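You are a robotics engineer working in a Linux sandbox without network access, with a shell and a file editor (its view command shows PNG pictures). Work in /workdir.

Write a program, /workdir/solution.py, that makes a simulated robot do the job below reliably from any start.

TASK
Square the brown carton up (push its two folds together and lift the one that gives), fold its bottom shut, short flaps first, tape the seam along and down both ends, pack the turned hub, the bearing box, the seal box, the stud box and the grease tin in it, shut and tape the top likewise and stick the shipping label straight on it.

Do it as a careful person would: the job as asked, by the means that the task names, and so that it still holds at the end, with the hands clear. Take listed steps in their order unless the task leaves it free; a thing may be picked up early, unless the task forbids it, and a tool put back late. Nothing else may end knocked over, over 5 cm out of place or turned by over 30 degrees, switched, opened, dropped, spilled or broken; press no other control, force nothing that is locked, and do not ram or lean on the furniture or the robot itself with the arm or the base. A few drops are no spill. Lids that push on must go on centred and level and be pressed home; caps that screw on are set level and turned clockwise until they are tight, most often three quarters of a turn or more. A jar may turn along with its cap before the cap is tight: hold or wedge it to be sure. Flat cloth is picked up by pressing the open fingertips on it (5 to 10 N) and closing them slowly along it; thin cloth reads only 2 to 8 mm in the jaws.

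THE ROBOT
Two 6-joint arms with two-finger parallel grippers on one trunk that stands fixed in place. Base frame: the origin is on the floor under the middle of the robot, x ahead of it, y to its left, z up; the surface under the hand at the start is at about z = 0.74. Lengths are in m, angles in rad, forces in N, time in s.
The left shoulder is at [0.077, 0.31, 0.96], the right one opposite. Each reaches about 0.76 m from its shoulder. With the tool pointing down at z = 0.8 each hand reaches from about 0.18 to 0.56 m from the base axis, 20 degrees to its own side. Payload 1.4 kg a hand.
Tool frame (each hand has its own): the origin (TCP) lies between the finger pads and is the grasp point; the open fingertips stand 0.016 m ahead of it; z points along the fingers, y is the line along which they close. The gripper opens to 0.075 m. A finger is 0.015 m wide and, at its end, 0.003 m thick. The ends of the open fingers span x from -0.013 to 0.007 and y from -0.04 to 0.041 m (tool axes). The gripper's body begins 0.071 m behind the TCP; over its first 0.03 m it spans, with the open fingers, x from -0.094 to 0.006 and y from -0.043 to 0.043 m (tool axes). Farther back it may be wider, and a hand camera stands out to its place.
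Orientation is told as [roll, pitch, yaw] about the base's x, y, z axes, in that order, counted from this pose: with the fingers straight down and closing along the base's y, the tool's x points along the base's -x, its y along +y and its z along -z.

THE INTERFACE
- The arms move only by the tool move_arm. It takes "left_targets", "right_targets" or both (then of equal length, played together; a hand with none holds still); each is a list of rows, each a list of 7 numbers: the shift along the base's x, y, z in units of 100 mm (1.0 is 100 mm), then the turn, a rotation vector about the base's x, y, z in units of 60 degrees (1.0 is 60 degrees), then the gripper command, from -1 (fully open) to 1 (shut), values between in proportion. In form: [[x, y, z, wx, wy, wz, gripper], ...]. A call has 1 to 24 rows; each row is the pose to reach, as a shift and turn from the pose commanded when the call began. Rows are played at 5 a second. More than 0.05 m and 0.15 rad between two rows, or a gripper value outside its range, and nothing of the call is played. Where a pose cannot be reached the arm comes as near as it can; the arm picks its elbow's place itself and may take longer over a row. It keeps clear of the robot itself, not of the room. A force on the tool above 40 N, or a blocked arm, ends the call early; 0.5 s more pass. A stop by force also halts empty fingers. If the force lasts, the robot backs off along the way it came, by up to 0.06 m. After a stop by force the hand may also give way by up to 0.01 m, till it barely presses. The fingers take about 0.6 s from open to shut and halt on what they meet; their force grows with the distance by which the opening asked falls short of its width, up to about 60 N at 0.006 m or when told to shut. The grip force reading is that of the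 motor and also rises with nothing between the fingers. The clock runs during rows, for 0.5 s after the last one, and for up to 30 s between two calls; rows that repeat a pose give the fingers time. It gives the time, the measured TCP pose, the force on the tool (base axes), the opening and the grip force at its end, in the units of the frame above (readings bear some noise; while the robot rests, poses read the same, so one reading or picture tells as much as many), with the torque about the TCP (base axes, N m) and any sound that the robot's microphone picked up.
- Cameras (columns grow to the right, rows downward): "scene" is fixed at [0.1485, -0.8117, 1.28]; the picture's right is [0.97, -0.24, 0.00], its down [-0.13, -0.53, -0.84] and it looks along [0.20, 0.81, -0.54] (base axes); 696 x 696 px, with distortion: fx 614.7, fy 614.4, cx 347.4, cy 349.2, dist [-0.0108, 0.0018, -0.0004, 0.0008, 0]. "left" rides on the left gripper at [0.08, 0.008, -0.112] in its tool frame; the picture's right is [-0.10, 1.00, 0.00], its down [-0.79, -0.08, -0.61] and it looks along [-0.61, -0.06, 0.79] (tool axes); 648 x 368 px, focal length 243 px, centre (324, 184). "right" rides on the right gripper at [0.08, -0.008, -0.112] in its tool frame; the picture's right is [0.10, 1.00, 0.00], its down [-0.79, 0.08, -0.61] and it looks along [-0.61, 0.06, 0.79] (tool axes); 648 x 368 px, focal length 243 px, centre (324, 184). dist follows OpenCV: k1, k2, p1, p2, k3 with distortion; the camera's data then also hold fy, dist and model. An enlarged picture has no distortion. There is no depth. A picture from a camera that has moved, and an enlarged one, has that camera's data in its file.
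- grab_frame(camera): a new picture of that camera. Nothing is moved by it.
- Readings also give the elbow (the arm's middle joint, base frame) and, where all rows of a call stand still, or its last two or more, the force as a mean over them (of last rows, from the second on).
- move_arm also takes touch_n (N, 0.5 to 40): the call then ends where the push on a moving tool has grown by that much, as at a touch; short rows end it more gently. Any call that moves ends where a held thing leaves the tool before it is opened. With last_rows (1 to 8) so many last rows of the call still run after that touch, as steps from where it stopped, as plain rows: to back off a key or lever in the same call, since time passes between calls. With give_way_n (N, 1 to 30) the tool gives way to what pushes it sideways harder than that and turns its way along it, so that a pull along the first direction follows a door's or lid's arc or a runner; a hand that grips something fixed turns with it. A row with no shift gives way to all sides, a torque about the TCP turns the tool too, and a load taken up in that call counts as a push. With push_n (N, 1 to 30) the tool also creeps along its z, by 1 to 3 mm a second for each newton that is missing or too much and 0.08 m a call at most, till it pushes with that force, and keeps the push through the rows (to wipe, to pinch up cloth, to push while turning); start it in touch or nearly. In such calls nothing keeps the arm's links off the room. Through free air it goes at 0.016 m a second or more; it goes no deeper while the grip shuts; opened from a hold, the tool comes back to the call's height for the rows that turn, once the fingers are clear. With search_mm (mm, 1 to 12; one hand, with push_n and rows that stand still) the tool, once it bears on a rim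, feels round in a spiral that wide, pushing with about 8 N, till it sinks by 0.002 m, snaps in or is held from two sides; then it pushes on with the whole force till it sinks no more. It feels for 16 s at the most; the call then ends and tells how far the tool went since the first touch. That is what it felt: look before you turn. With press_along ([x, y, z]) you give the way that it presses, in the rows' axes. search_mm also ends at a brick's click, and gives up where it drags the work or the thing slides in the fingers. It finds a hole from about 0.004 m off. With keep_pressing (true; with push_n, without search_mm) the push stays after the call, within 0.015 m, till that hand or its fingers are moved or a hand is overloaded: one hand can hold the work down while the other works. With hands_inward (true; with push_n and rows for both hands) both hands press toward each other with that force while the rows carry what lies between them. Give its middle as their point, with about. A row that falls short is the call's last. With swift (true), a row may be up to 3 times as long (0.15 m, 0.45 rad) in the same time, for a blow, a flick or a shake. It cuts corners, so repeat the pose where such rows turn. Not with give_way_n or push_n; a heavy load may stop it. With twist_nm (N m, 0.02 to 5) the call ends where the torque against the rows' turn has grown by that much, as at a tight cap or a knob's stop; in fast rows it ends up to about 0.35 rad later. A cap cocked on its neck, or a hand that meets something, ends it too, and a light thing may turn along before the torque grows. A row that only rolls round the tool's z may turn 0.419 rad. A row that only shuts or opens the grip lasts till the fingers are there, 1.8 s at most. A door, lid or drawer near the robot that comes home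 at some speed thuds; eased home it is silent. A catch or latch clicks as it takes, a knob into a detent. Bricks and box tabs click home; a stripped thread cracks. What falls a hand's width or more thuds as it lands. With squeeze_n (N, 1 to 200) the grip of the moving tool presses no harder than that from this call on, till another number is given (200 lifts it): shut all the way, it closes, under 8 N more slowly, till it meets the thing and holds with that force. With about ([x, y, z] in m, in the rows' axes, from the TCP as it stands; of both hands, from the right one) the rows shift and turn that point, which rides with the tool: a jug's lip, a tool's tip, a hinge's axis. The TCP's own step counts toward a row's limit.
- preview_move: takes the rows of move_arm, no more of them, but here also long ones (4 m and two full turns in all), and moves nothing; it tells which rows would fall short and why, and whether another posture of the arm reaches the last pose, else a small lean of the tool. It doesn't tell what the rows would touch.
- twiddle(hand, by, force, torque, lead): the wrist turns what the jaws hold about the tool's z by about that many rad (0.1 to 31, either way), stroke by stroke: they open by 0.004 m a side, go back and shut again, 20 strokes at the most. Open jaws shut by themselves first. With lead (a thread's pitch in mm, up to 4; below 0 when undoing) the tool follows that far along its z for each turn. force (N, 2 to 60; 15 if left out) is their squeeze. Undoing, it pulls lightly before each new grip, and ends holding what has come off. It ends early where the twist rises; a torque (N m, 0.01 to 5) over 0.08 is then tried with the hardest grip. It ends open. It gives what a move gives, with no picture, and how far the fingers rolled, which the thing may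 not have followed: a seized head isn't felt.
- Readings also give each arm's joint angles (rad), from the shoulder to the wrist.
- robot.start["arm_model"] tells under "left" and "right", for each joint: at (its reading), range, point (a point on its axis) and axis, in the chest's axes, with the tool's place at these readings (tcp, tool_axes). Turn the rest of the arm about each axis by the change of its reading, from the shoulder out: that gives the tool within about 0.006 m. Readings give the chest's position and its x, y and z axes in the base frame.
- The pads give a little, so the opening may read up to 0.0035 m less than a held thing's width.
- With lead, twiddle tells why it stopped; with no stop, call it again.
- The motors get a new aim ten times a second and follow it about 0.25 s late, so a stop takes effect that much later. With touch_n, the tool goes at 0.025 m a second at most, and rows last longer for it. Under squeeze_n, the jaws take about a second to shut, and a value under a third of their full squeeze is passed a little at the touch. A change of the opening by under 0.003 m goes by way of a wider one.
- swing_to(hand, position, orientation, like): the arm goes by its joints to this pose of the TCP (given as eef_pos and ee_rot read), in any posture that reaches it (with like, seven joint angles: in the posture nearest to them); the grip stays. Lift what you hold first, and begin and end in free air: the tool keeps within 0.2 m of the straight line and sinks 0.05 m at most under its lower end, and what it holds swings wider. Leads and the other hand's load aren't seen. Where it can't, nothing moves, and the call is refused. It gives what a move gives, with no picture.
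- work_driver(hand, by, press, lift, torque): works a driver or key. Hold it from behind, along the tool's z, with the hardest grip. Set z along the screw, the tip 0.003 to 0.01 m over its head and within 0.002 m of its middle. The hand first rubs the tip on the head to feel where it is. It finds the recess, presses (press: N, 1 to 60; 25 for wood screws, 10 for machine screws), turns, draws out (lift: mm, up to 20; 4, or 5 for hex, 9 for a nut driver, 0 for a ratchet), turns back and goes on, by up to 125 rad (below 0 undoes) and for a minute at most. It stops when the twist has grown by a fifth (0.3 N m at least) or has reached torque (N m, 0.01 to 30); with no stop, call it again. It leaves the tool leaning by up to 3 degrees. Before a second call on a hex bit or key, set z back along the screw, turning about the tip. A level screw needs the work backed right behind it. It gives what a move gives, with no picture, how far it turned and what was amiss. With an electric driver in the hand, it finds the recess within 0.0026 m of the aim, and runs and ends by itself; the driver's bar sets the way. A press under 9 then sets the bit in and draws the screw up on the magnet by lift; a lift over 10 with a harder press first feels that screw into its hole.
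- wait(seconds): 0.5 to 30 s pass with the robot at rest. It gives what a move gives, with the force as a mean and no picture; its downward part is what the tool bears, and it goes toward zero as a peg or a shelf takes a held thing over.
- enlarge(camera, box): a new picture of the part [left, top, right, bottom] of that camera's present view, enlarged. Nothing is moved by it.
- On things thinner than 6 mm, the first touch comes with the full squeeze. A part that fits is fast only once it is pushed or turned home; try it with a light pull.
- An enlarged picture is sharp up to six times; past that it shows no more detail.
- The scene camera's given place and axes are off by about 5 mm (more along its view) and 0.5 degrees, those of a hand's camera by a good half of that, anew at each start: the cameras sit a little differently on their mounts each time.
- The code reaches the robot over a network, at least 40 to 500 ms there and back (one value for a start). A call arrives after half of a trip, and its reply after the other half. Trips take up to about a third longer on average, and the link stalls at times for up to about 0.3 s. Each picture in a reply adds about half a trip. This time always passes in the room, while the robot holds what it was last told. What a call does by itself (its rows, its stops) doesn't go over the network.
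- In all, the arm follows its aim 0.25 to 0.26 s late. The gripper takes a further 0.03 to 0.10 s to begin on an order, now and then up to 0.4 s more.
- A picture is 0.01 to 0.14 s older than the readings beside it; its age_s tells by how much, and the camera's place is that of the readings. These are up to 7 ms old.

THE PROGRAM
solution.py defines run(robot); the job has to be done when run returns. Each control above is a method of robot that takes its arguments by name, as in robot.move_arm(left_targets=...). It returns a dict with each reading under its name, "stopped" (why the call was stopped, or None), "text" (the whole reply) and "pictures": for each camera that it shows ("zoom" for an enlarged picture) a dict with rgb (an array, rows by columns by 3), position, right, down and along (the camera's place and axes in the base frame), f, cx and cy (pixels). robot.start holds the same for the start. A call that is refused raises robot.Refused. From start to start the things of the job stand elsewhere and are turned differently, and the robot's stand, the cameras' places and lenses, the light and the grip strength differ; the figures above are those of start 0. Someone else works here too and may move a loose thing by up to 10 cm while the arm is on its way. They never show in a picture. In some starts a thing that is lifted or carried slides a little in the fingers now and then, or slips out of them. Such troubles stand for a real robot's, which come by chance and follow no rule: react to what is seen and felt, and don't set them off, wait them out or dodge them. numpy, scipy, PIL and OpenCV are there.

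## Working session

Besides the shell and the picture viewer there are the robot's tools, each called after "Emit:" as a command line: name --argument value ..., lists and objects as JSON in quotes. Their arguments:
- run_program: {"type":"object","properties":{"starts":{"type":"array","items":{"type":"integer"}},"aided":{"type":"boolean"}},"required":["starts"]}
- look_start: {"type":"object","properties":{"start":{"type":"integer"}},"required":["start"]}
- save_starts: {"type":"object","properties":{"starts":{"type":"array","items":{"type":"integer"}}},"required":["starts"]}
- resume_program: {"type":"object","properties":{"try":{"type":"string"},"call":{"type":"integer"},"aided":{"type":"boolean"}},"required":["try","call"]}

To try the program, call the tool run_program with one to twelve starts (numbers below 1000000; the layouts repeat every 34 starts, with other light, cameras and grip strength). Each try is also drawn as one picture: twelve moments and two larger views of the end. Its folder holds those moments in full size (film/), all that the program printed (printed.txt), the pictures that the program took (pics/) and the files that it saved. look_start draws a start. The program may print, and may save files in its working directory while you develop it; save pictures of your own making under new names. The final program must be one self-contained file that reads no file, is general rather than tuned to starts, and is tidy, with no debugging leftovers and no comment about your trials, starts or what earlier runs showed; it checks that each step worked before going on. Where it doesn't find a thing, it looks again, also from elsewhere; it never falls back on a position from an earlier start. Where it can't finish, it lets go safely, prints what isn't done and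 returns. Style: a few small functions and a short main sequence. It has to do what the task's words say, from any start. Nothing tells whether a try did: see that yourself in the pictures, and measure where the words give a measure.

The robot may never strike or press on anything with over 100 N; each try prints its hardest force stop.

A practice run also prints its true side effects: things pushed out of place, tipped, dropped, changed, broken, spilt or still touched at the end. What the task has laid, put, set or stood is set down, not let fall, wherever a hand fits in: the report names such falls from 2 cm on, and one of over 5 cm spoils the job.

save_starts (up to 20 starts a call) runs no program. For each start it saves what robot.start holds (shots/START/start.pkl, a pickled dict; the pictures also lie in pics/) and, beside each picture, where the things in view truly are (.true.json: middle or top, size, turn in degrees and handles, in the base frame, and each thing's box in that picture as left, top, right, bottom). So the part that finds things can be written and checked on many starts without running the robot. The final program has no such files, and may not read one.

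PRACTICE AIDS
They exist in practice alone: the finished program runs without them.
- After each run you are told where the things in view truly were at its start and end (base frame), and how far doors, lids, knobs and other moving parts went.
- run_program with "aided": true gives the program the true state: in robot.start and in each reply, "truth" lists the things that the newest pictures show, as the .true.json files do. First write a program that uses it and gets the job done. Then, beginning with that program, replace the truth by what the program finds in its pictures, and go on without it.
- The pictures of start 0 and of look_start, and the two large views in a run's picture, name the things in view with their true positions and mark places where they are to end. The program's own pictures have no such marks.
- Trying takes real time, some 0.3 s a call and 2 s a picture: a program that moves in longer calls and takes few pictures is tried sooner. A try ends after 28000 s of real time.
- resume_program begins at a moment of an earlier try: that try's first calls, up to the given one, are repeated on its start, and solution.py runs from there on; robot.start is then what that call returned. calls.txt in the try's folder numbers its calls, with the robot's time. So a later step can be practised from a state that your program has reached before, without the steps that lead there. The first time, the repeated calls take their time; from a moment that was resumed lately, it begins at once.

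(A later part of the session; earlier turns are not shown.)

```bash
cd /workdir; cat dev/box.py
```

```text
def parked(arm):
    return Aim(arm.shoulder + (0.3, 0.2 * arm.shoulder[1], 0.06), facing(0, 20), OPEN)


def park(rig, *arms):
    rig.travel({arm: parked(arm) for arm in arms})


def arrive(rig, goals):
    before = rig.carton.spot
    rig.arrive(goals, 'carton', lambda: see_carton(rig).spot.off(before) > 0.025)
    return rig.carton


def withdraw(rig):
    """Draw the hands back and up from whatever they touch; a hand that has lost its load counts as empty."""
    for arm in rig.arms:
        if not len(arm.held) or arm.load[0] and arm.width < 0.008:
            arm.work_with(FINGERTIP)
            rig.grasp = rig.grasp if arm is rig.left else None
        back = arm.at + 0.01 * Z - 0.04 * arm.R[:, 2] * (not len(arm.held))
        arm.trim = np.zeros(6)
        with suppress(Upset):
            if not len(arm.held) and arm.aim.grip == SHUT and arm.width > 0.004:
                rig.go(arm, arm.at, grip=jaws(arm.width + 0.02), hold=2)
            rig.follow({arm: [Aim(arm.at), Aim(back), Aim(back + 0.06 * Z)][:3 if arm.at[2] < TABLE + 0.27 else 1]}, speed=0.08)


def until(rig, task, done, step, tries=5):
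    """Repeat a step till it has done its work."""
    for left in range(tries, -1, -1):
        try:
            if done():
                return
            if left:
                step()
        except Upset as trouble:
            log('note', task, trouble)  # DEV
            withdraw(rig)
            see_carton(rig, rig.carton, *rig.carton.variants())
    raise Stuck(f'could not {task}')


def drag_holds(rig, flat, goal):
    """For each arm, where on the flat carton and how a fingertip can drag it; and how easy that is."""
    near, holds, least = rig.others(('table', 'carton', *GOODS)), {}, np.inf
    for arm, places in zip(rig.arms, (((-0.06, 0), (-0.085, -0.04), (-0.085, -0.09)), ((0.17, 0), (0.13, 0)))):
        styles = [(uv, facing(heading(flat.toward(goal, 0.5)(*uv) - arm.shoulder), lean)) for lean in (32, 42, 50, 22, 10) for uv in places]
        holds[arm], ease = rig.easiest(arm, styles, lambda s: [Aim(spot(*s[0], z), s[1], SHUT) for spot in (flat, goal) for z in (0.013, 0.06)], near, 0.2)
        least = min(least, ease)
    return holds, least


def drag_flat(rig, goal):
    """Slide the flat carton under two fingertips."""
    L, R = rig.arms
    flat = rig.carton.base
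    holds = drag_holds(rig, flat, goal)[0]
    pull = lambda uv: 2.5 * (goal(*uv) - flat(*uv)) / max(np.linalg.norm(goal(*uv) - flat(*uv)), 0.02)
    aims = lambda spot, z, press=0, drag=0: {
        arm: Aim(spot(*uv, z), faced, SHUT, drag * pull(uv) - press * Z) for arm, (uv, faced) in holds.items()}
    both = lambda steps, **how: rig.follow({arm: [step[arm] for step in steps] for arm in holds}, **how)
    flat = arrive(rig, aims(flat, 0.06)).base
    both([aims(flat, 0.03)])
    rig.settle(L, R)
    both([aims(flat, 0.013), aims(flat, 0.013, 6)], speed=0.06, hold=1)
    both([aims(flat.toward(goal, s), 0.013, 6, 1) for s in np.linspace(0, 1, 6)], speed=0.07, hold=1)
    for _ in range(2):
        for arm in holds:
            rig.steer(arm, X, Y)
        both([aims(goal, 0.013, 6, 1)], hold=1)
    both([aims(goal, 0.013, 6), aims(goal, 0.016), aims(goal, 0.07)], speed=0.1)
    see_carton(rig, flat_carton(goal), flat_carton(flat))


def opening_hands(rig, flat, gaping):
    """How the left hand is to pin the lip and draw it back, how the right one is to lift the fold, and how easy that is."""
    L, R = rig.arms
    near = rig.others(('table', 'carton'))
    space = {0: room(rig, [flat.block((0.36, 0.27, 0.08), 0.076, 0.013)]) + 0.02}
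    if gaping:
        space = {back: room(rig, [flat.block((0.45, 0.245, 0.15), 0.032, 0.013 - back)]) - 0.02 for back in (0, 0.02, 0.04)}
    pins = [(facing(flat.heading + 90 - off, lean, -90), back) for back in space for off in (15, 25, 35, 45, 55)
            for lean in ((38, 34, 30, 42) if gaping else (28, 24, 33))]
    hooks = [facing(flat.heading + 175, lean, -90) for lean in (38, 33, 28, 23)]

    def eases(pin):
        faced, back = pin
        yield min(space[back], 30 * (flat(0.018, -0.102 - back)[0] - rig.low[0]) - 0.2)
        yield rig.ease(L, Aim(flat(0.018, -0.132, 0.02), faced, SHUT), near)
        yield from (rig.ease(L, Aim(flat(0.018, -0.105 - by), faced, SHUT, -14 * Z), near) for by in {0, back})
    pin, left = best_of(pins, eases, 0.08)
    hook, right = rig.easiest(R, hooks, lambda faced: [Aim(flat(u, -0.03, z), faced, jaws(0.04)) for u, z in ((0.3, 0), (0, 0.09))], near, 0.15)
    return *pin, hook, min(left, right)


def swing_open(rig):
    """Pin the lower flap with the left hand; the right pushes the right fold in and lifts it.

    Of a flat carton only a narrow lip can be pinned, so it is opened a little. Once it gapes, it is drawn
    clear of the things behind it and opened fully."""
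    L, R = rig.arms
    flat, wall = rig.carton.base, rig.carton.wall
    gaping = wall > 5
    arc = lambda angle, r: hinge + r * (sincos(angle)[0] * Z + sincos(angle)[1] * flat.a)
    pin, drawn, hook, ease = opening_hands(rig, flat, gaping)
    log('hook', np.degrees(np.arccos(-hook[2, 2])).round(), 'pin', np.degrees(np.arccos(-pin[2, 2])).round(), heading(pin[:, 2]).round(), drawn, round(ease, 2))  # DEV
    R.work_with(FINGERTIP - 0.02 * Y)
    hinge = flat(0.105, -0.03)
    flat = arrive(rig, {L: Aim(flat(0.018, -0.132, 0.06), pin, SHUT), R: Aim(arc(max(wall - 25, 0), 0.175) + 0.07 * Z, hook, jaws(0.04))}).base
    lip, hinge, n = flat(0.018, -0.132), flat(0.105, -0.03), flat.n
    fold = arc(max(wall - 25, 0), 0.175)
    rig.follow({L: [Aim(lip + 0.02 * Z)], R: [Aim(fold + 0.02 * Z)]}, speed=0.1)
    rig.settle(L, R)
    if gaping:
        lip[2], hinge[2] = rig.floors
        rig.follow({L: [Aim(lip + 0.012 * Z), Aim(lip + 0.028 * n + 0.01 * Z)], R: [Aim(arc(max(wall - 25, 2), 0.175))] * 2}, speed=0.05)
        rig.settle(L, within=0.002)
        lip = lip - drawn * n
        hold = lip + 0.03 * n + 0.002 * Z
        drawing = [Aim(hold + drawn * n, push=-7 * Z), Aim(hold, push=-7 * Z - 1.5 * n)]
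        rig.follow({L: drawing * (drawn > 0) + [Aim(hold, push=-14 * Z)]}, speed=0.03, spin=0.15, hold=1)
    else:
        rig.follow({L: [Aim(lip, push=-2 * Z)], R: [Aim(fold, push=-2 * Z)]}, speed=0.03, hold=1)
        lip[2], hinge[2] = rig.floors = L.at[2], R.at[2]
        rig.follow({L: [Aim(lip + 0.02 * Z), Aim(lip + 0.005 * Z)], R: [Aim(arc(0, 0.175) + 0.025 * Z)] * 2}, speed=0.04)
        rig.settle(L, within=0.001)
        hold = lip + 0.028 * n + 0.002 * Z
        rig.follow({L: [Aim(lip + 0.016 * n + 0.005 * Z), Aim(lip + 0.028 * n, push=n - 3 * Z), Aim(hold, push=n - 13 * Z)]},
                   speed=0.03, spin=0.15, hold=1)
    log('lip height', 1000 * (L.at[2] - lip[2]), rig.floors)  # DEV
    flat = see_carton(rig, rig.carton._replace(spot=rig.carton.spot.moved(0, (L.at - flat(0, -0.114)) @ n))).base
    hinge = flat(0.105, -0.03, hinge[2] - TABLE)
    inward = unit((L.at - arc(0, 0.15)) * (1, 1, 0))
    if gaping:
        steps = [(max(wall - 25, 2), 0.165, 0)] + [(angle, 0.139, 2) for angle in np.arange(max(wall - 10, 4), 66, 5)]
        steps += [(angle, 0.135, 3) for angle in range(70, 141, 10)]
        rig.follow({L: [Aim(hold, push=-14 * Z - 0.7 * push * inward) for _, _, push in steps],
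                    R: [Aim(arc(angle, r), push=push * inward) for angle, r, push in steps]}, speed=0.06, hold=1)
        shot(rig, 'max', flat(0, 0, .05))  # DEV
        rig.robot.wait(seconds=5)
        back = [arc(angle, 0.135) for angle in range(130, 69, -10)] + [arc(60, 0.15), arc(60, 0.17), arc(60, 0.2)]
    else:
        rig.follow({R: [Aim(arc(0, 0.17) + 0.02 * Z), Aim(arc(0, 0.17), push=-Z),
                        Aim(arc(0, 0.143), push=3 * inward - Z)]}, speed=0.04, hold=1)
        hinge = R.at - 0.148 * flat.a
        rig.follow({R: [Aim(arc(angle, 0.145), push=2.5 * inward) for angle in range(5, 36, 5)]}, speed=0.03, hold=5)
        shot(rig, 'gape', flat(0, 0, .05))  # DEV
        back = [arc(15, 0.148), arc(8, 0.165), arc(15, 0.18)]
    rig.follow({R: [Aim(at) for at in back], L: [Aim(hold, push=-13 * Z)] * len(back)}, speed=0.08)
    rig.follow({L: [Aim(L.at + 0.006 * Z - 0.003 * n), Aim(lip + 0.02 * Z), Aim(lip + 0.06 * Z)]}, speed=0.08)
    R.work_with(FINGERTIP)
    see_carton(rig, *map(rig.carton.opened, (75, 45, 15) if gaping else (12, 2)))


def square(rig):
    def step():
        if rig.carton.wall <= 5 and rig.carton.base.off(rig.opening) > 0.02:
            drag_flat(rig, rig.opening)
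        else:
            swing_open(rig)
    until(rig, 'square the carton up', lambda: rig.carton.wall > 62, step, 9)


class Carry:
    """A way to clamp the carton's end walls, lift it, roll it about its length and set it down as the goal shows.

    The left hand's two fingertips turn the carton; the right hand's tip is the pivot. One that stays lying is only slid.
    An open tube is clamped askew, so that the pressure squares it."""

    def __init__(self, rig, carton, goal, lifted=True):
        self.carton, self.goal, self.roll = carton, goal, 90 * (carton.standing != goal.standing)
        self.lift = 0.025 if self.roll else 0.012 * goal.standing * lifted
        marks = [(0, 0.035), (1, 0.035)] + [(share, 0) for share in np.linspace(0, 1, 7)]
        middle = (carton.spot.heading + goal.spot.heading) / 2
        spins = sorted(range(-105, 121, 15), key=lambda spin: abs(spin - self.roll))
        pivots = lambda way, side: [(way + side * off, lean, spin) for off in (0, 15, 30, 45, 60) for lean in (60, 50, 70) for spin in (0, -45, 45, -90, 90)]
        styles = ([(0, lean, spin) for spin in spins for lean in (65, 75, 55, 88)] if self.lift else pivots(middle, 1), pivots(middle + 180, -1))
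        near = [rig.others(['carton']) + [Block(spot(0, 0, z), spot.R, vec(0.098, 0.14, 0.14))]
                for spot, _, z in (self.place(share) for share, _ in marks)]
        self.styles, self.ease = {}, np.inf
        for arm, choices in zip(rig.arms, styles):
            eases = lambda style: (rig.ease(arm, self.aim(arm, style, *mark), blocks) for mark, blocks in zip(marks, near))
            self.styles[arm], ease = best_of(choices, eases, 0.15)
            self.ease = min(self.ease, ease)

    def place(self, share):
        done = np.clip(1.5 * share - 0.25, 0, 1)
        sine, cosine = sincos(self.roll * done)
        height = self.carton.middle * cosine + self.goal.middle * sine + self.lift * min(1, 6 * share, 6 - 6 * share)
        return self.carton.spot.toward(self.goal.spot, done), self.roll * done, height

    def aim(self, arm, style, share, away=0.0, press=0.0):
        spot, turned, z = self.place(share)
        end = -1 if arm.name == 'left' else 1
        slant, across = sincos(self.carton.wall)[1], turn(spot.a, -turned - 90 * self.carton.standing) @ Z
        askew = (0.008 + 0.03 * slant) * (max(self.carton.flaps) < 45)
        reach = LONG / 2 * spot.a + askew * (across + slant * (share == 0) * spot.a)
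        aim = Aim(spot(end * away, 0, z) + end * reach, facing(*style), SHUT, -end * press * unit(reach))
        if end < 0 < self.lift:
            return aim._replace(R=turn(spot.a, style[2] - turned) @ facing(spot.heading, style[1]), grip=jaws(0.06))
        return aim


def carry(rig, goal):
    way, force = Carry(rig, rig.carton, goal), 4.5 if rig.goods else 7
    if way.ease < 0.03:
        way = max(way, Carry(rig, rig.carton, goal, False), key=lambda each: each.ease)
    log('carry', list(way.styles.values()), '%.2f' % way.ease)  # DEV
    both = lambda steps, **how: rig.follow({arm: [way.aim(arm, style, *s) for s in steps] for arm, style in way.styles.items()}, **how)
    way.carton = arrive(rig, {arm: way.aim(arm, style, 0, 0.035) for arm, style in way.styles.items()})
    both([(0, 0.02)])
    rig.settle(*rig.arms)
    both([(0, 0.002), (0, 0, force)], speed=0.04, hold=1)
    try:
        both([(share, 0, force) for share in np.linspace(0, 1, 19)[1:]], speed=0.1, spin=0.5, hold=1)
        shot(rig, 'down', goal.spot(0, 0, .1))  # DEV
        both([(1, 0.002), (1, 0.035)], speed=0.05)
    except Upset as trouble:
        log('note carry', trouble)  # DEV
        withdraw(rig)
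    see_carton(rig, goal, way.carton)


def bring(rig, station):
    """Have the standing carton at a station, its walls square; they may spring back a little."""
    def step():
        carry(rig, rig.carton._replace(spot=station, wall=90))
        slack.append(12)
    slack = [7]
    until(rig, 'move the carton', lambda: rig.carton.spot.off(station) < 0.03 and abs(rig.carton.wall - 90) < slack[-1], step, 4)


def roll_over(rig, station):
    """Give the carton a quarter turn about its length, so that the side toward the robot comes up."""
    def step():
        goal = rig.carton.rolled(station)
        there, ease = rig.carton._replace(spot=station), Carry(rig, rig.carton, goal).ease
        cramped = rig.carton.spot.off(station) > 0.03 and ease < 0.05 and Carry(rig, rig.carton, there).ease > ease
        carry(rig, there if cramped else goal)
    was = rig.carton.standing
    until(rig, 'turn the carton over', lambda: rig.carton.standing != was, step, 4)


def flap_tip(hinge, out, angle, lever):
    """A point on a flap that is folded inward by an angle."""
    sine, cosine = sincos(angle)
    return hinge + lever * (cosine * Z - sine * out)


def short_aim(carton, arm, style, angle, effort=0.85, lever=0.06):
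    """The aim for a fingertip on a short flap at an angle; it pushes inward, or outward if the effort is negative."""
    out, (sine, cosine) = carton.spot.a * (-1 if arm.name == 'left' else 1), sincos(angle)
    force = effort * (angle * effort >= 0) * min(2.5 + 0.058 * abs(angle), 7)
    faced = facing(heading(-out) + style[0], np.interp(angle, (0, 135), (style[1], 30)) if effort >= 0 else style[1] - 18, style[2])
    return Aim(flap_tip(carton.spot(0, 0.008, carton.rim) + 0.107 * out, out, angle, lever), faced, SHUT, -force * (cosine * out + sine * Z))


def short_styles(rig, carton, poses=((-25,), (30,), (70,), (140,))):
    near = rig.others(['carton']) + [carton.spot.block((LONG - 0.01, WIDE - 0.01, carton.rim - 0.05))]
    return {arm: rig.easiest(arm, [(off, lean, roll) for off in offs for lean in (55, 45, 35) for roll in (0, -20, 20)],
                             lambda style: [short_aim(carton, arm, style, *pose) for pose in poses], near, 0.06)
            for arm, offs in zip(rig.arms, ((0, 10, 20), (0, -10, -20, -30, -40)))}


def work_short(rig, start, ready, bend, dwell, leave, outcomes):
    """Bend both short flaps at once, so that the pushes cancel, and keep them bent for a while."""
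    styles = short_styles(rig, rig.carton, [ready] + bend[::2])
    log('fold', list(styles.values()))  # DEV
    aims = lambda pose: {arm: short_aim(rig.carton, arm, style, *pose) for arm, (style, _) in styles.items()}
    both = lambda poses, **how: rig.follow({arm: [aims(pose)[arm] for pose in poses] for arm in rig.arms}, **how)
    arrive(rig, aims(start))
    both([ready], speed=0.12)
    rig.settle(*rig.arms)
    both(bend, speed=0.06, spin=0.3, hold=1)
    rig.robot.wait(seconds=dwell)
    shot(rig, 'max', rig.carton.spot(0, 0, .1))  # DEV
    both(leave, speed=0.1)
    see_carton(rig, *(rig.carton.bent((1, 3), angle) for angle in outcomes))


def fold_short(rig):
    """The short flaps spring back, so they are folded well past level."""
    bring(rig, rig.folding)
    first = min(rig.carton.flaps[1], rig.carton.flaps[3], 0)
    work_short(rig, (first - 15, 0, 0.11), (first - 25,), [(angle,) for angle in (*np.arange(first, 55, 15), 60, 80, 100, 120, 140)],
               6, [(120, 0), (90, 0), (60, 0), (30, 0), (15, 0, 0.1)], (88, 60, 20))


def spread_short(rig):
    """Bend the short flaps outward, so that a hand fits in."""
    bring(rig, rig.folding)
    first, idle = max(rig.carton.flaps[1], rig.carton.flaps[3], 0), -1e-3
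    work_short(rig, (first + 20, idle, 0.11), (first + 30, idle), [(angle, -0.6) for angle in np.linspace(first, -80, 6)],
               2, [(-50, idle), (-20, idle), (10, idle), (10, idle, 0.11)], (-35, -10))


def long_aim(hinge, out, style, angle, lever=0.06):
    aside = np.interp(angle, (50, 90), (0, 0.025)) * np.cross(Z, out)
    faced = facing(heading(-out) + style[0], np.interp(angle, (0, 70), (style[1], 42)), style[2])
    return Aim(flap_tip(hinge, out, angle, lever) + aside, faced, SHUT)


def long_styles(rig, carton):
    near = rig.others(['carton']) + [carton.spot.block((LONG - 0.01, WIDE - 0.01, carton.middle))]
    aims = lambda side: lambda style: [long_aim(carton.spot(0, 0.08 * side, carton.rim), side * carton.spot.n, style, angle) for angle in (-25, 30, 90)]
    styles = [(off, lean, roll) for off in (45, 55, 65, 35) for lean in (55, 45, 65) for roll in (0, -20, 20)]
    return {arm: rig.easiest(arm, styles, aims(side), near, 0.06) for arm, side in zip(rig.arms, (1, -1))}


def fold_long(rig):
    """Crease the far flap while the right hand backs the carton, then the near one while the left holds it down."""
    L, R = rig.arms
    bring(rig, rig.taping)
    styles, box = long_styles(rig, rig.carton), rig.carton.spot
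    log('fold', list(styles.values()))  # DEV
    n, outs = box.n, {L: box.n, R: -box.n}
    hinges_of = lambda carton: {arm: carton.spot(0, 0, carton.rim + 0.003) + 0.08 * out for arm, out in outs.items()}
    aim = lambda arm, *pose: long_aim(hinges[arm], outs[arm], styles[arm][0], *pose)
    backing = lambda *pose: aim(R, *pose)._replace(R=facing(box.heading + 110, 55))

    def fold(worker, helper, hold, give, angle):
        out, force, lever, start = outs[worker], 4.5, 0.055, hinges[worker] - (helper.at @ n) * n
        for _ in range(8):
            sine, cosine = sincos(min(angle + 14, 90))
            hinge = lambda: start + (helper.at @ n) * n - give * (0.3 + 0.7 * sincos(angle)[1]) * out
            hinges[worker] = hinge()
            rig.follow({worker: [aim(worker, min(angle + 22, 90), lever)._replace(push=-force * (cosine * out + sine * Z))],
                        helper: [hold._replace(push=hold.push + force * cosine * out)]}, speed=0.06, hold=1)
            reach = worker.at - hinge()
            before, angle, radius = angle, max(np.degrees(np.arctan2(-reach @ out, reach[2])), 0), np.hypot(reach @ out, reach[2])
            log('note %.0f %.0f r%.3f' % (angle, force, radius))  # DEV
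            if radius > 0.088:
                raise Upset('the finger has slipped off the flap')
            if angle > 80:
                return
            force = min(force + (2 if angle < before + 10 else 0.8), 13)
            lever = np.clip(lever + 0.6 * (0.058 - radius), 0.035, 0.06)

    hinges, (near, far) = hinges_of(rig.carton), np.clip(rig.carton.flaps[[0, 2]], 0, 55)
    hinges = hinges_of(arrive(rig, {L: aim(L, far - 15, 0.11), R: backing(-50, 0.05)}))
    rig.follow({L: [aim(L, far - 25)], R: [backing(-45, 0.035)]}, speed=0.12)
    rig.settle(L, R)
    sine, cosine = sincos(far)
    rig.follow({L: [aim(L, far, 0.055)._replace(push=-2 * (cosine * n + sine * Z))],
                R: [backing(near, 0.025)._replace(push=2 * cosine * n)]}, speed=0.05, hold=1)
    hinges[L] = hinges[L] + ((R.at - R.aim.at) @ n) * n
    fold(L, R, Aim(R.aim.at), 0.014, far)
    hinges[R] = hinges[L] - 0.16 * n
    pin = aim(L, 90)._replace(at=L.at, push=-(13 if rig.carton.flaps[4] > 45 else 10) * Z)
    rig.follow({L: [pin] * 2, R: [backing(-40, 0.045), aim(R, near - 15)]}, speed=0.08)
    fold(R, L, pin, 0.006, near)
    rig.robot.wait(seconds=4)
    shot(rig, 'folded', box(0, 0, .15), .35)  # DEV
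    rig.follow({arm: [aim(arm, *pose) for pose in ((75,), (50,), (20, 0.1))] for arm in rig.arms}, speed=0.1)
    see_carton(rig, *(rig.carton.bent((0, 2), angles) for angles in ((50, 50), (10, 50), (10, 10))))


def fold_shorts(rig):
    until(rig, 'fold the short flaps', lambda: min(rig.carton.flaps[[1, 3]]) > 79, lambda: fold_short(rig), 4)


def fold_longs(rig):
    until(rig, 'fold the long flaps', lambda: min(rig.carton.flaps[[0, 2]]) > 41, lambda: fold_long(rig), 4)
```

```bash
cd /workdir; cat dev/see.py dev/plan.py dev/main.py dev/final_run.py
```

```text
LOOKOUTS = (((0.30, 0.22, 0.99, -5, 0, 0), (0.28, -0.52, 0.98, -15, 0, 0)),
            ((0.42, 0.16, 0.95, -65, 15, 0), (0.38, -0.42, 0.95, 60, 15, 0)),
            ((0.33, 0.02, 0.95, -35, 15, 35), (0.32, -0.30, 0.93, 0, 25, -30)),
            ((0.30, 0.30, 1.00, 0, 10, 0), (0.32, -0.06, 0.97, 25, 5, -10)),
            ((0.38, 0.20, 1.00, -15, 30, 0), (0.36, -0.49, 1.00, -32, 30, 0)))


def look_round(rig, up=0.0):
    """Views of the whole table from several sides; a hand that holds something stays where it is."""
    views = []
    for poses in LOOKOUTS:
        free = {arm: Aim(vec(*pose[:3]) + up * Z, facing(*pose[3:]), OPEN) for arm, pose in zip(rig.arms, poses) if not len(arm.held)}
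        rig.travel(free)
        views += [rig.eyes.hand(arm) for arm in free]
    return views + [rig.eyes.fixed()]


def seek(rig, what, finder, at, arms):
    """What a finder makes of the views from here, or else of views from all round."""
    for up in (None, 0.06, 0.1):
        if up and any(arm.aim.push.any() for arm in rig.arms):
            raise Upset(f'the {what} is hidden')
        views = look_round(rig, up) if up else [rig.eyes.close_up(at)] + [rig.eyes.hand(arm) for arm in arms]
        if what != 'carton':
            if up:
                note_carton(rig, find_carton(views, [rig.carton], False) or rig.carton)
            for view in views:
                view.hide(cuboid(rig.blocks['carton']))
        found = finder(views)
        if found is not None:
            return found
    raise Stuck(f'the {what} is not to be seen')


def note_carton(rig, carton):
    rig.carton, rig.blocks['carton'] = carton, carton.hull()
    check_carton(rig)  # DEV
    return carton


def see_carton(rig, *guesses):
    guesses = guesses or (rig.carton,)
    middle, loose = guesses[0].spot(0, 0, guesses[0].middle), np.any([guess.flaps[:4] != rig.carton.flaps[:4] for guess in guesses], axis=0)
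    return note_carton(rig, seek(rig, 'carton', lambda views: find_carton(views, guesses, loose), middle, rig.arms))


def note_gun(rig, gun):
    rig.gun = gun
    rig.blocks.update(roll=gun.block((0.17, 0.125, 0.06), 0.068), handle=gun.block((0.14, 0.024, 0.046), -0.085, -0.017))
    check_spot(rig, 'red tape gun', gun)  # DEV
    return gun


def see_gun(rig, guess):
    def finder(views):
        views[1].doubt[2] = 0.009
        if len(views) > 3:
            return find_gun(views, table_places(0.02), range(-180, 180, 15))
        return find_gun(views, around(guess, 0.13, 0.015), guess.heading + np.arange(-45, 46, 15))
    return note_gun(rig, seek(rig, 'tape gun', finder, guess.at, [rig.right]))


def note_label(rig, label):
    rig.label = label
    rig.blocks.update(feeder=label.block((0.123, 0.126, 0.079), 0.036), label=label.block((0.034, 0.066, 0.079), -0.035))
    check_spot(rig, 'shipping label', label.moved(degrees=-90))  # DEV
    return label


def see_label(rig, guess):
    finder = lambda views: find_label(views, around(guess, 0.12, 0.012), guess.heading + np.arange(-30, 31, 15))
    return note_label(rig, seek(rig, 'label', finder, guess.at, [rig.left]))


def label_views(rig, at):
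    held, rig.left.held = rig.left.held, rig.left.held[:0]
    views = [rig.eyes.close_up(at, 0.3), rig.eyes.hand(rig.right)]
    rig.left.held = held
    return views


def see_held_label(rig, guess, z):
    """Where the label hangs over the table, as the left hand holds its near end at a height."""
    label, quality = fit_label(label_views(rig, guess(0, 0, z)), guess, z, 26, 8)
    log('note held label q%.2f' % quality, ((label.at - guess.at) @ guess.R * 1000).round(), round(label.heading - guess.heading, 1)); check_spot(rig, 'shipping label', label.moved(degrees=-90))  # DEV
    if quality < 0.25:
        rig.left.work_with(FINGERTIP)
        raise Upset('the label is not in the hand')
    return label


def see_laid_label(rig):
    guess, z = see_carton(rig).spot.moved(0, LABEL_BERTH), rig.carton.rim + 0.002
    label, quality = fit_label(label_views(rig, guess(0, 0, z)), guess, z, 0, 1)
    log('note laid label q%.2f' % quality, ((label.at - guess.at) @ guess.R * 1000).round(), round(label.heading - guess.heading, 1), TRUTH.get('shipping label'), TRUTH.get('brown carton', {}).get('yaw'))  # DEV
    if quality < 0.3:
        raise Stuck('the label is not to be seen on the carton')
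    return label


def note_good(rig, name, spot):
    rig.goods[name], rig.blocks[name] = spot, spot.block(GOODS[name])
    check_spot(rig, name, spot)  # DEV
    return spot


def open_places(rig, places, but=()):
    """Those of the places that lie on the free table and on no known thing."""
    return clear_of(within(places, rig.low + 0.015, rig.high - (0.045, 0.015)), rig.others(('table', 'label', *but)))


def see_good(rig, name, guess, arm):
    def finder(views):
        places = around(guess, 0.13, 0.008) if len(views) < 4 else table_places(0.012)
        return find_good(views, name, open_places(rig, places, [name]))
    return note_good(rig, name, seek(rig, name, finder, guess.at, [arm]))


def take_stock(rig, views):
    """Set the cameras and arms right by the flat carton's outline and find all things; tells whether all were found."""
    carton, found = find_flat(views)
    log('flat q %.2f' % found.quality)  # DEV
    if found.quality < 0.55:
        return False
    views = rig.eyes.learn(found.errors, views)
    rig.note(rig.reply)
    for arm in rig.arms:
        arm.reset(OPEN)
    gun = find_gun(views, table_places(0.02), range(-180, 180, 15))
    label = find_label(views, table_places(0.015), range(-45, 46, 15))
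    if gun is None or label is None:
        return False
    note_carton(rig, carton), note_gun(rig, gun), note_label(rig, label)
    rig.low, rig.high = free_table(views, carton.spot, [carton.hull(), label.block((0.15, 0.12, 0.07), 0.02)])
    rig.blocks['table'] = Block(vec(rig.low[0] + 0.4, 0, TABLE - 0.1), np.eye(3), vec(0.4, 1, 0.1))
    rig.blocks['leaflet'] = Block(vec(rig.high[0] + 0.145, 0, TABLE + 0.1), turn(Y, 20), vec(0.1, 1, 0.18))
    log('table', rig.low, rig.high)  # DEV
    for name in PAINT:
        spot = find_good(views, name, open_places(rig, table_places(0.012), [name]))
        if spot is None:
            return False
        note_good(rig, name, spot)
    return True


def survey(rig):
    first = [rig.eyes.view(rig.robot.start['pictures'][name], arm) for name, arm in (('scene', None), ('left', rig.left), ('right', rig.right))]
    if not (take_stock(rig, first + look_round(rig)) or any(take_stock(rig, look_round(rig, up)) for up in (0.0, 0.04))):
        raise Stuck('not all things of the job are to be seen')


SEALED = np.repeat([0.0, 90.0], 4)


def near_spots(x, y, way, ways):
    """Spots round a favoured one, the nearest first."""
    spots = [Spot((x + dx, y + dy), way + by) for dx in np.arange(-0.04, 0.101, 0.02) for dy in np.arange(-0.16, 0.121, 0.02) for by in ways]
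    return sorted(spots, key=Spot((x, y), way).off)


def room(rig, blocks):
    """How far (dm) some blocks stay from the things that remain in their places."""
    return 10 * clearance(blocks, rig.others(('table', 'carton', *GOODS)))


def footing(rig, spot):
    """How far (dm) a standing carton stays from the table's near edge."""
    return 10 * (cuboid(spot.block((LONG, WIDE, HIGH)))[:, 0].min() - rig.low[0])


def both_ends_up(spot):
    return Carton(spot, True, 90, np.zeros(8)), Carton(spot, True, 90, SEALED)


def opening_station(rig):
    def eases(spot):
        yield 30 * (min(spot(0.018, -0.132)[0], spot(0.28, -0.03)[0]) - rig.low[0]) - 0.2
        yield from (opening_hands(rig, spot.moved(0, v), gaping)[-1] for gaping, v in ((False, 0), (True, 0.014)))
        yield drag_holds(rig, rig.carton.base, spot)[1]
        tube = flat_carton(spot.moved(0, 0.02)).opened(90)
        yield Carry(rig, tube, tube._replace(spot=rig.folding)).ease
    return best_of(near_spots(max(rig.low[0] + 0.15, 0.43), -0.17, -90, (0, -10, 10, -20, 20, -30)), eases, 0.07)


def folding_station(rig):
    """Where the short flaps are folded and the goods are packed."""
    def eases(spot):
        upturned, upright = both_ends_up(spot)
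        yield footing(rig, spot) - 0.08
        yield room(rig, upright.bent((1, 3), -80).boards()) - 0.1
        yield room(rig, upturned._replace(standing=False).boards()) - 0.05
        yield from (rig.ease(rig.right, berth_aim(upright, name, up, 0), rig.others(['carton', 'table'])) for name in BERTHS for up in (0, 0.09))
        for carton, first in ((upright, -60), (upturned, -25)):
            yield from (ease for _, ease in short_styles(rig, carton, ((first,), (30,), (70,), (140,))).values())
        taped, lying = both_ends_up(rig.taping), upright._replace(standing=False)
        yield from (Carry(rig, *ends).ease for ends in ((lying, upturned), (taped[0], lying), (lying, upright), (upright, taped[1]), (upturned, taped[0])))
    return best_of(near_spots(max(rig.low[0] + 0.13, 0.41), -0.17, -85, (0, -10, 10, -20)), eases, 0.06)


def taping_station(rig):
    """Where the long flaps are folded and taped."""
    L, R = rig.arms

    def eases(spot):
        yield np.interp(footing(rig, spot), (-0.35, -0.25, -0.06), (-0.1, 0.03, 0.06))
        yield room(rig, both_ends_up(spot)[1].boards()) - 0.1
        for carton in both_ends_up(spot)[::-1]:
            near = rig.others(['carton', 'roll', 'handle'])
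            yield from (rig.ease(L, aim, near) for aim in (steadying_aim(carton, 0, 15, 3), astride_aim(carton, 0, 0.03, 16)))
            hold_gun(rig, LIFTED)
            rolling = [roller_aim(rig, carton, *pose) for pose in ROLLER_WAY]
            rolling = [rig.ease(R, aim, near) for aim in rolling] + [rig.apart(steadying_aim(carton), aim) - 0.42 for aim in rolling[-3:-1]]
            R.work_with(FINGERTIP)
            rig.grasp = None
            yield from rolling
            yield from (ease for _, ease in long_styles(rig, carton).values())
        yield from (Carry(rig, carton, carton).ease for carton in both_ends_up(spot))
    return best_of(near_spots(max(rig.low[0] + 0.12, 0.4), -0.2, -50, (0, 8, 15, -8)), eases, 0.06)


def labelling_station(rig):
    def eases(spot):
        carton = rig.carton._replace(spot=spot)
        yield footing(rig, spot) + 0.12
        yield room(rig, carton.boards()) - 0.1
        yield label_style(rig, carton)[1]
        yield Carry(rig, rig.carton, carton).ease
    return best_of(near_spots(*rig.carton.spot.at[:2], rig.carton.spot.heading, (0, -10, 10)), eases, 0.06)


def plan_stations(rig):
    """Choose where to work on the carton; gives the zones that have to be free of goods."""
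    with rig.ignoring(GOODS):
        rig.taping, c = taping_station(rig)
        rig.folding, b = folding_station(rig)
        rig.opening, a = opening_station(rig)
    log('plan', *('%.2f,%.2f,%.0f e%.2f |' % (*s.at[:2], s.heading, e) for s, e in ((rig.opening, a), (rig.folding, b), (rig.taping, c))))  # DEV
    dragged = [rig.carton.base.toward(rig.opening, share).block((0.39, 0.27, 0.1), 0.075) for share in (0.3, 0.6, 1)]
    return dragged + [rig.opening.block((0.38, 0.32, 0.1), 0, -0.01), rig.folding.block((0.4, 0.24, 0.1)), rig.taping.block((0.36, 0.22, 0.1))]


def make_room(rig):
    """Put the tape gun and the goods out of the way of the work."""
    rig.gun_rest = gun_rest(rig)
    move_gun(rig, rig.gun_rest)
    stow(rig, plan_stations(rig))


def turn_upright(rig):
    for _ in range(2):
        roll_over(rig, rig.folding)


def put_gun_back(rig):
    park(rig, rig.left)
    move_gun(rig, rig.gun_home or rig.gun)


def let_go(rig):
    """Set down what the hands hold and take them away from the work."""
    with suppress(Stuck, rig.robot.Refused):
        withdraw(rig)
        if rig.grasp:
            lay_gun(rig, rig.gun_rest)
        for arm in rig.arms:
            if len(arm.held):
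                set_down(rig, arm)
    with suppress(Stuck, rig.robot.Refused):
        park(rig, *rig.arms)


STEPS = (('find the things', survey),
         ('make room', make_room),
         ('square the carton up', square),
         ('stand it bottom up', lambda rig: roll_over(rig, rig.folding)),
         ('fold the short bottom flaps', fold_shorts),
         ('fold the long bottom flaps', fold_longs),
         ('tape the bottom', tape),
         ('turn the carton upright', turn_upright),
         ('pack the goods', pack),
         ('fold the short top flaps', fold_shorts),
         ('fold the long top flaps', fold_longs),
         ('tape the top', tape),
         ('stick the label on', stick_label),
         ('put the tape gun back', put_gun_back))


def run(robot):
    rig, undone = Rig(robot), [task for task, _ in STEPS]
    try:
        for task, step in STEPS:
            step(rig)
            undone.remove(task)
    except Exception as trouble:
        print(f'Stopped: {trouble}. Not done: {", ".join(undone)}.')
    let_go(rig)
```

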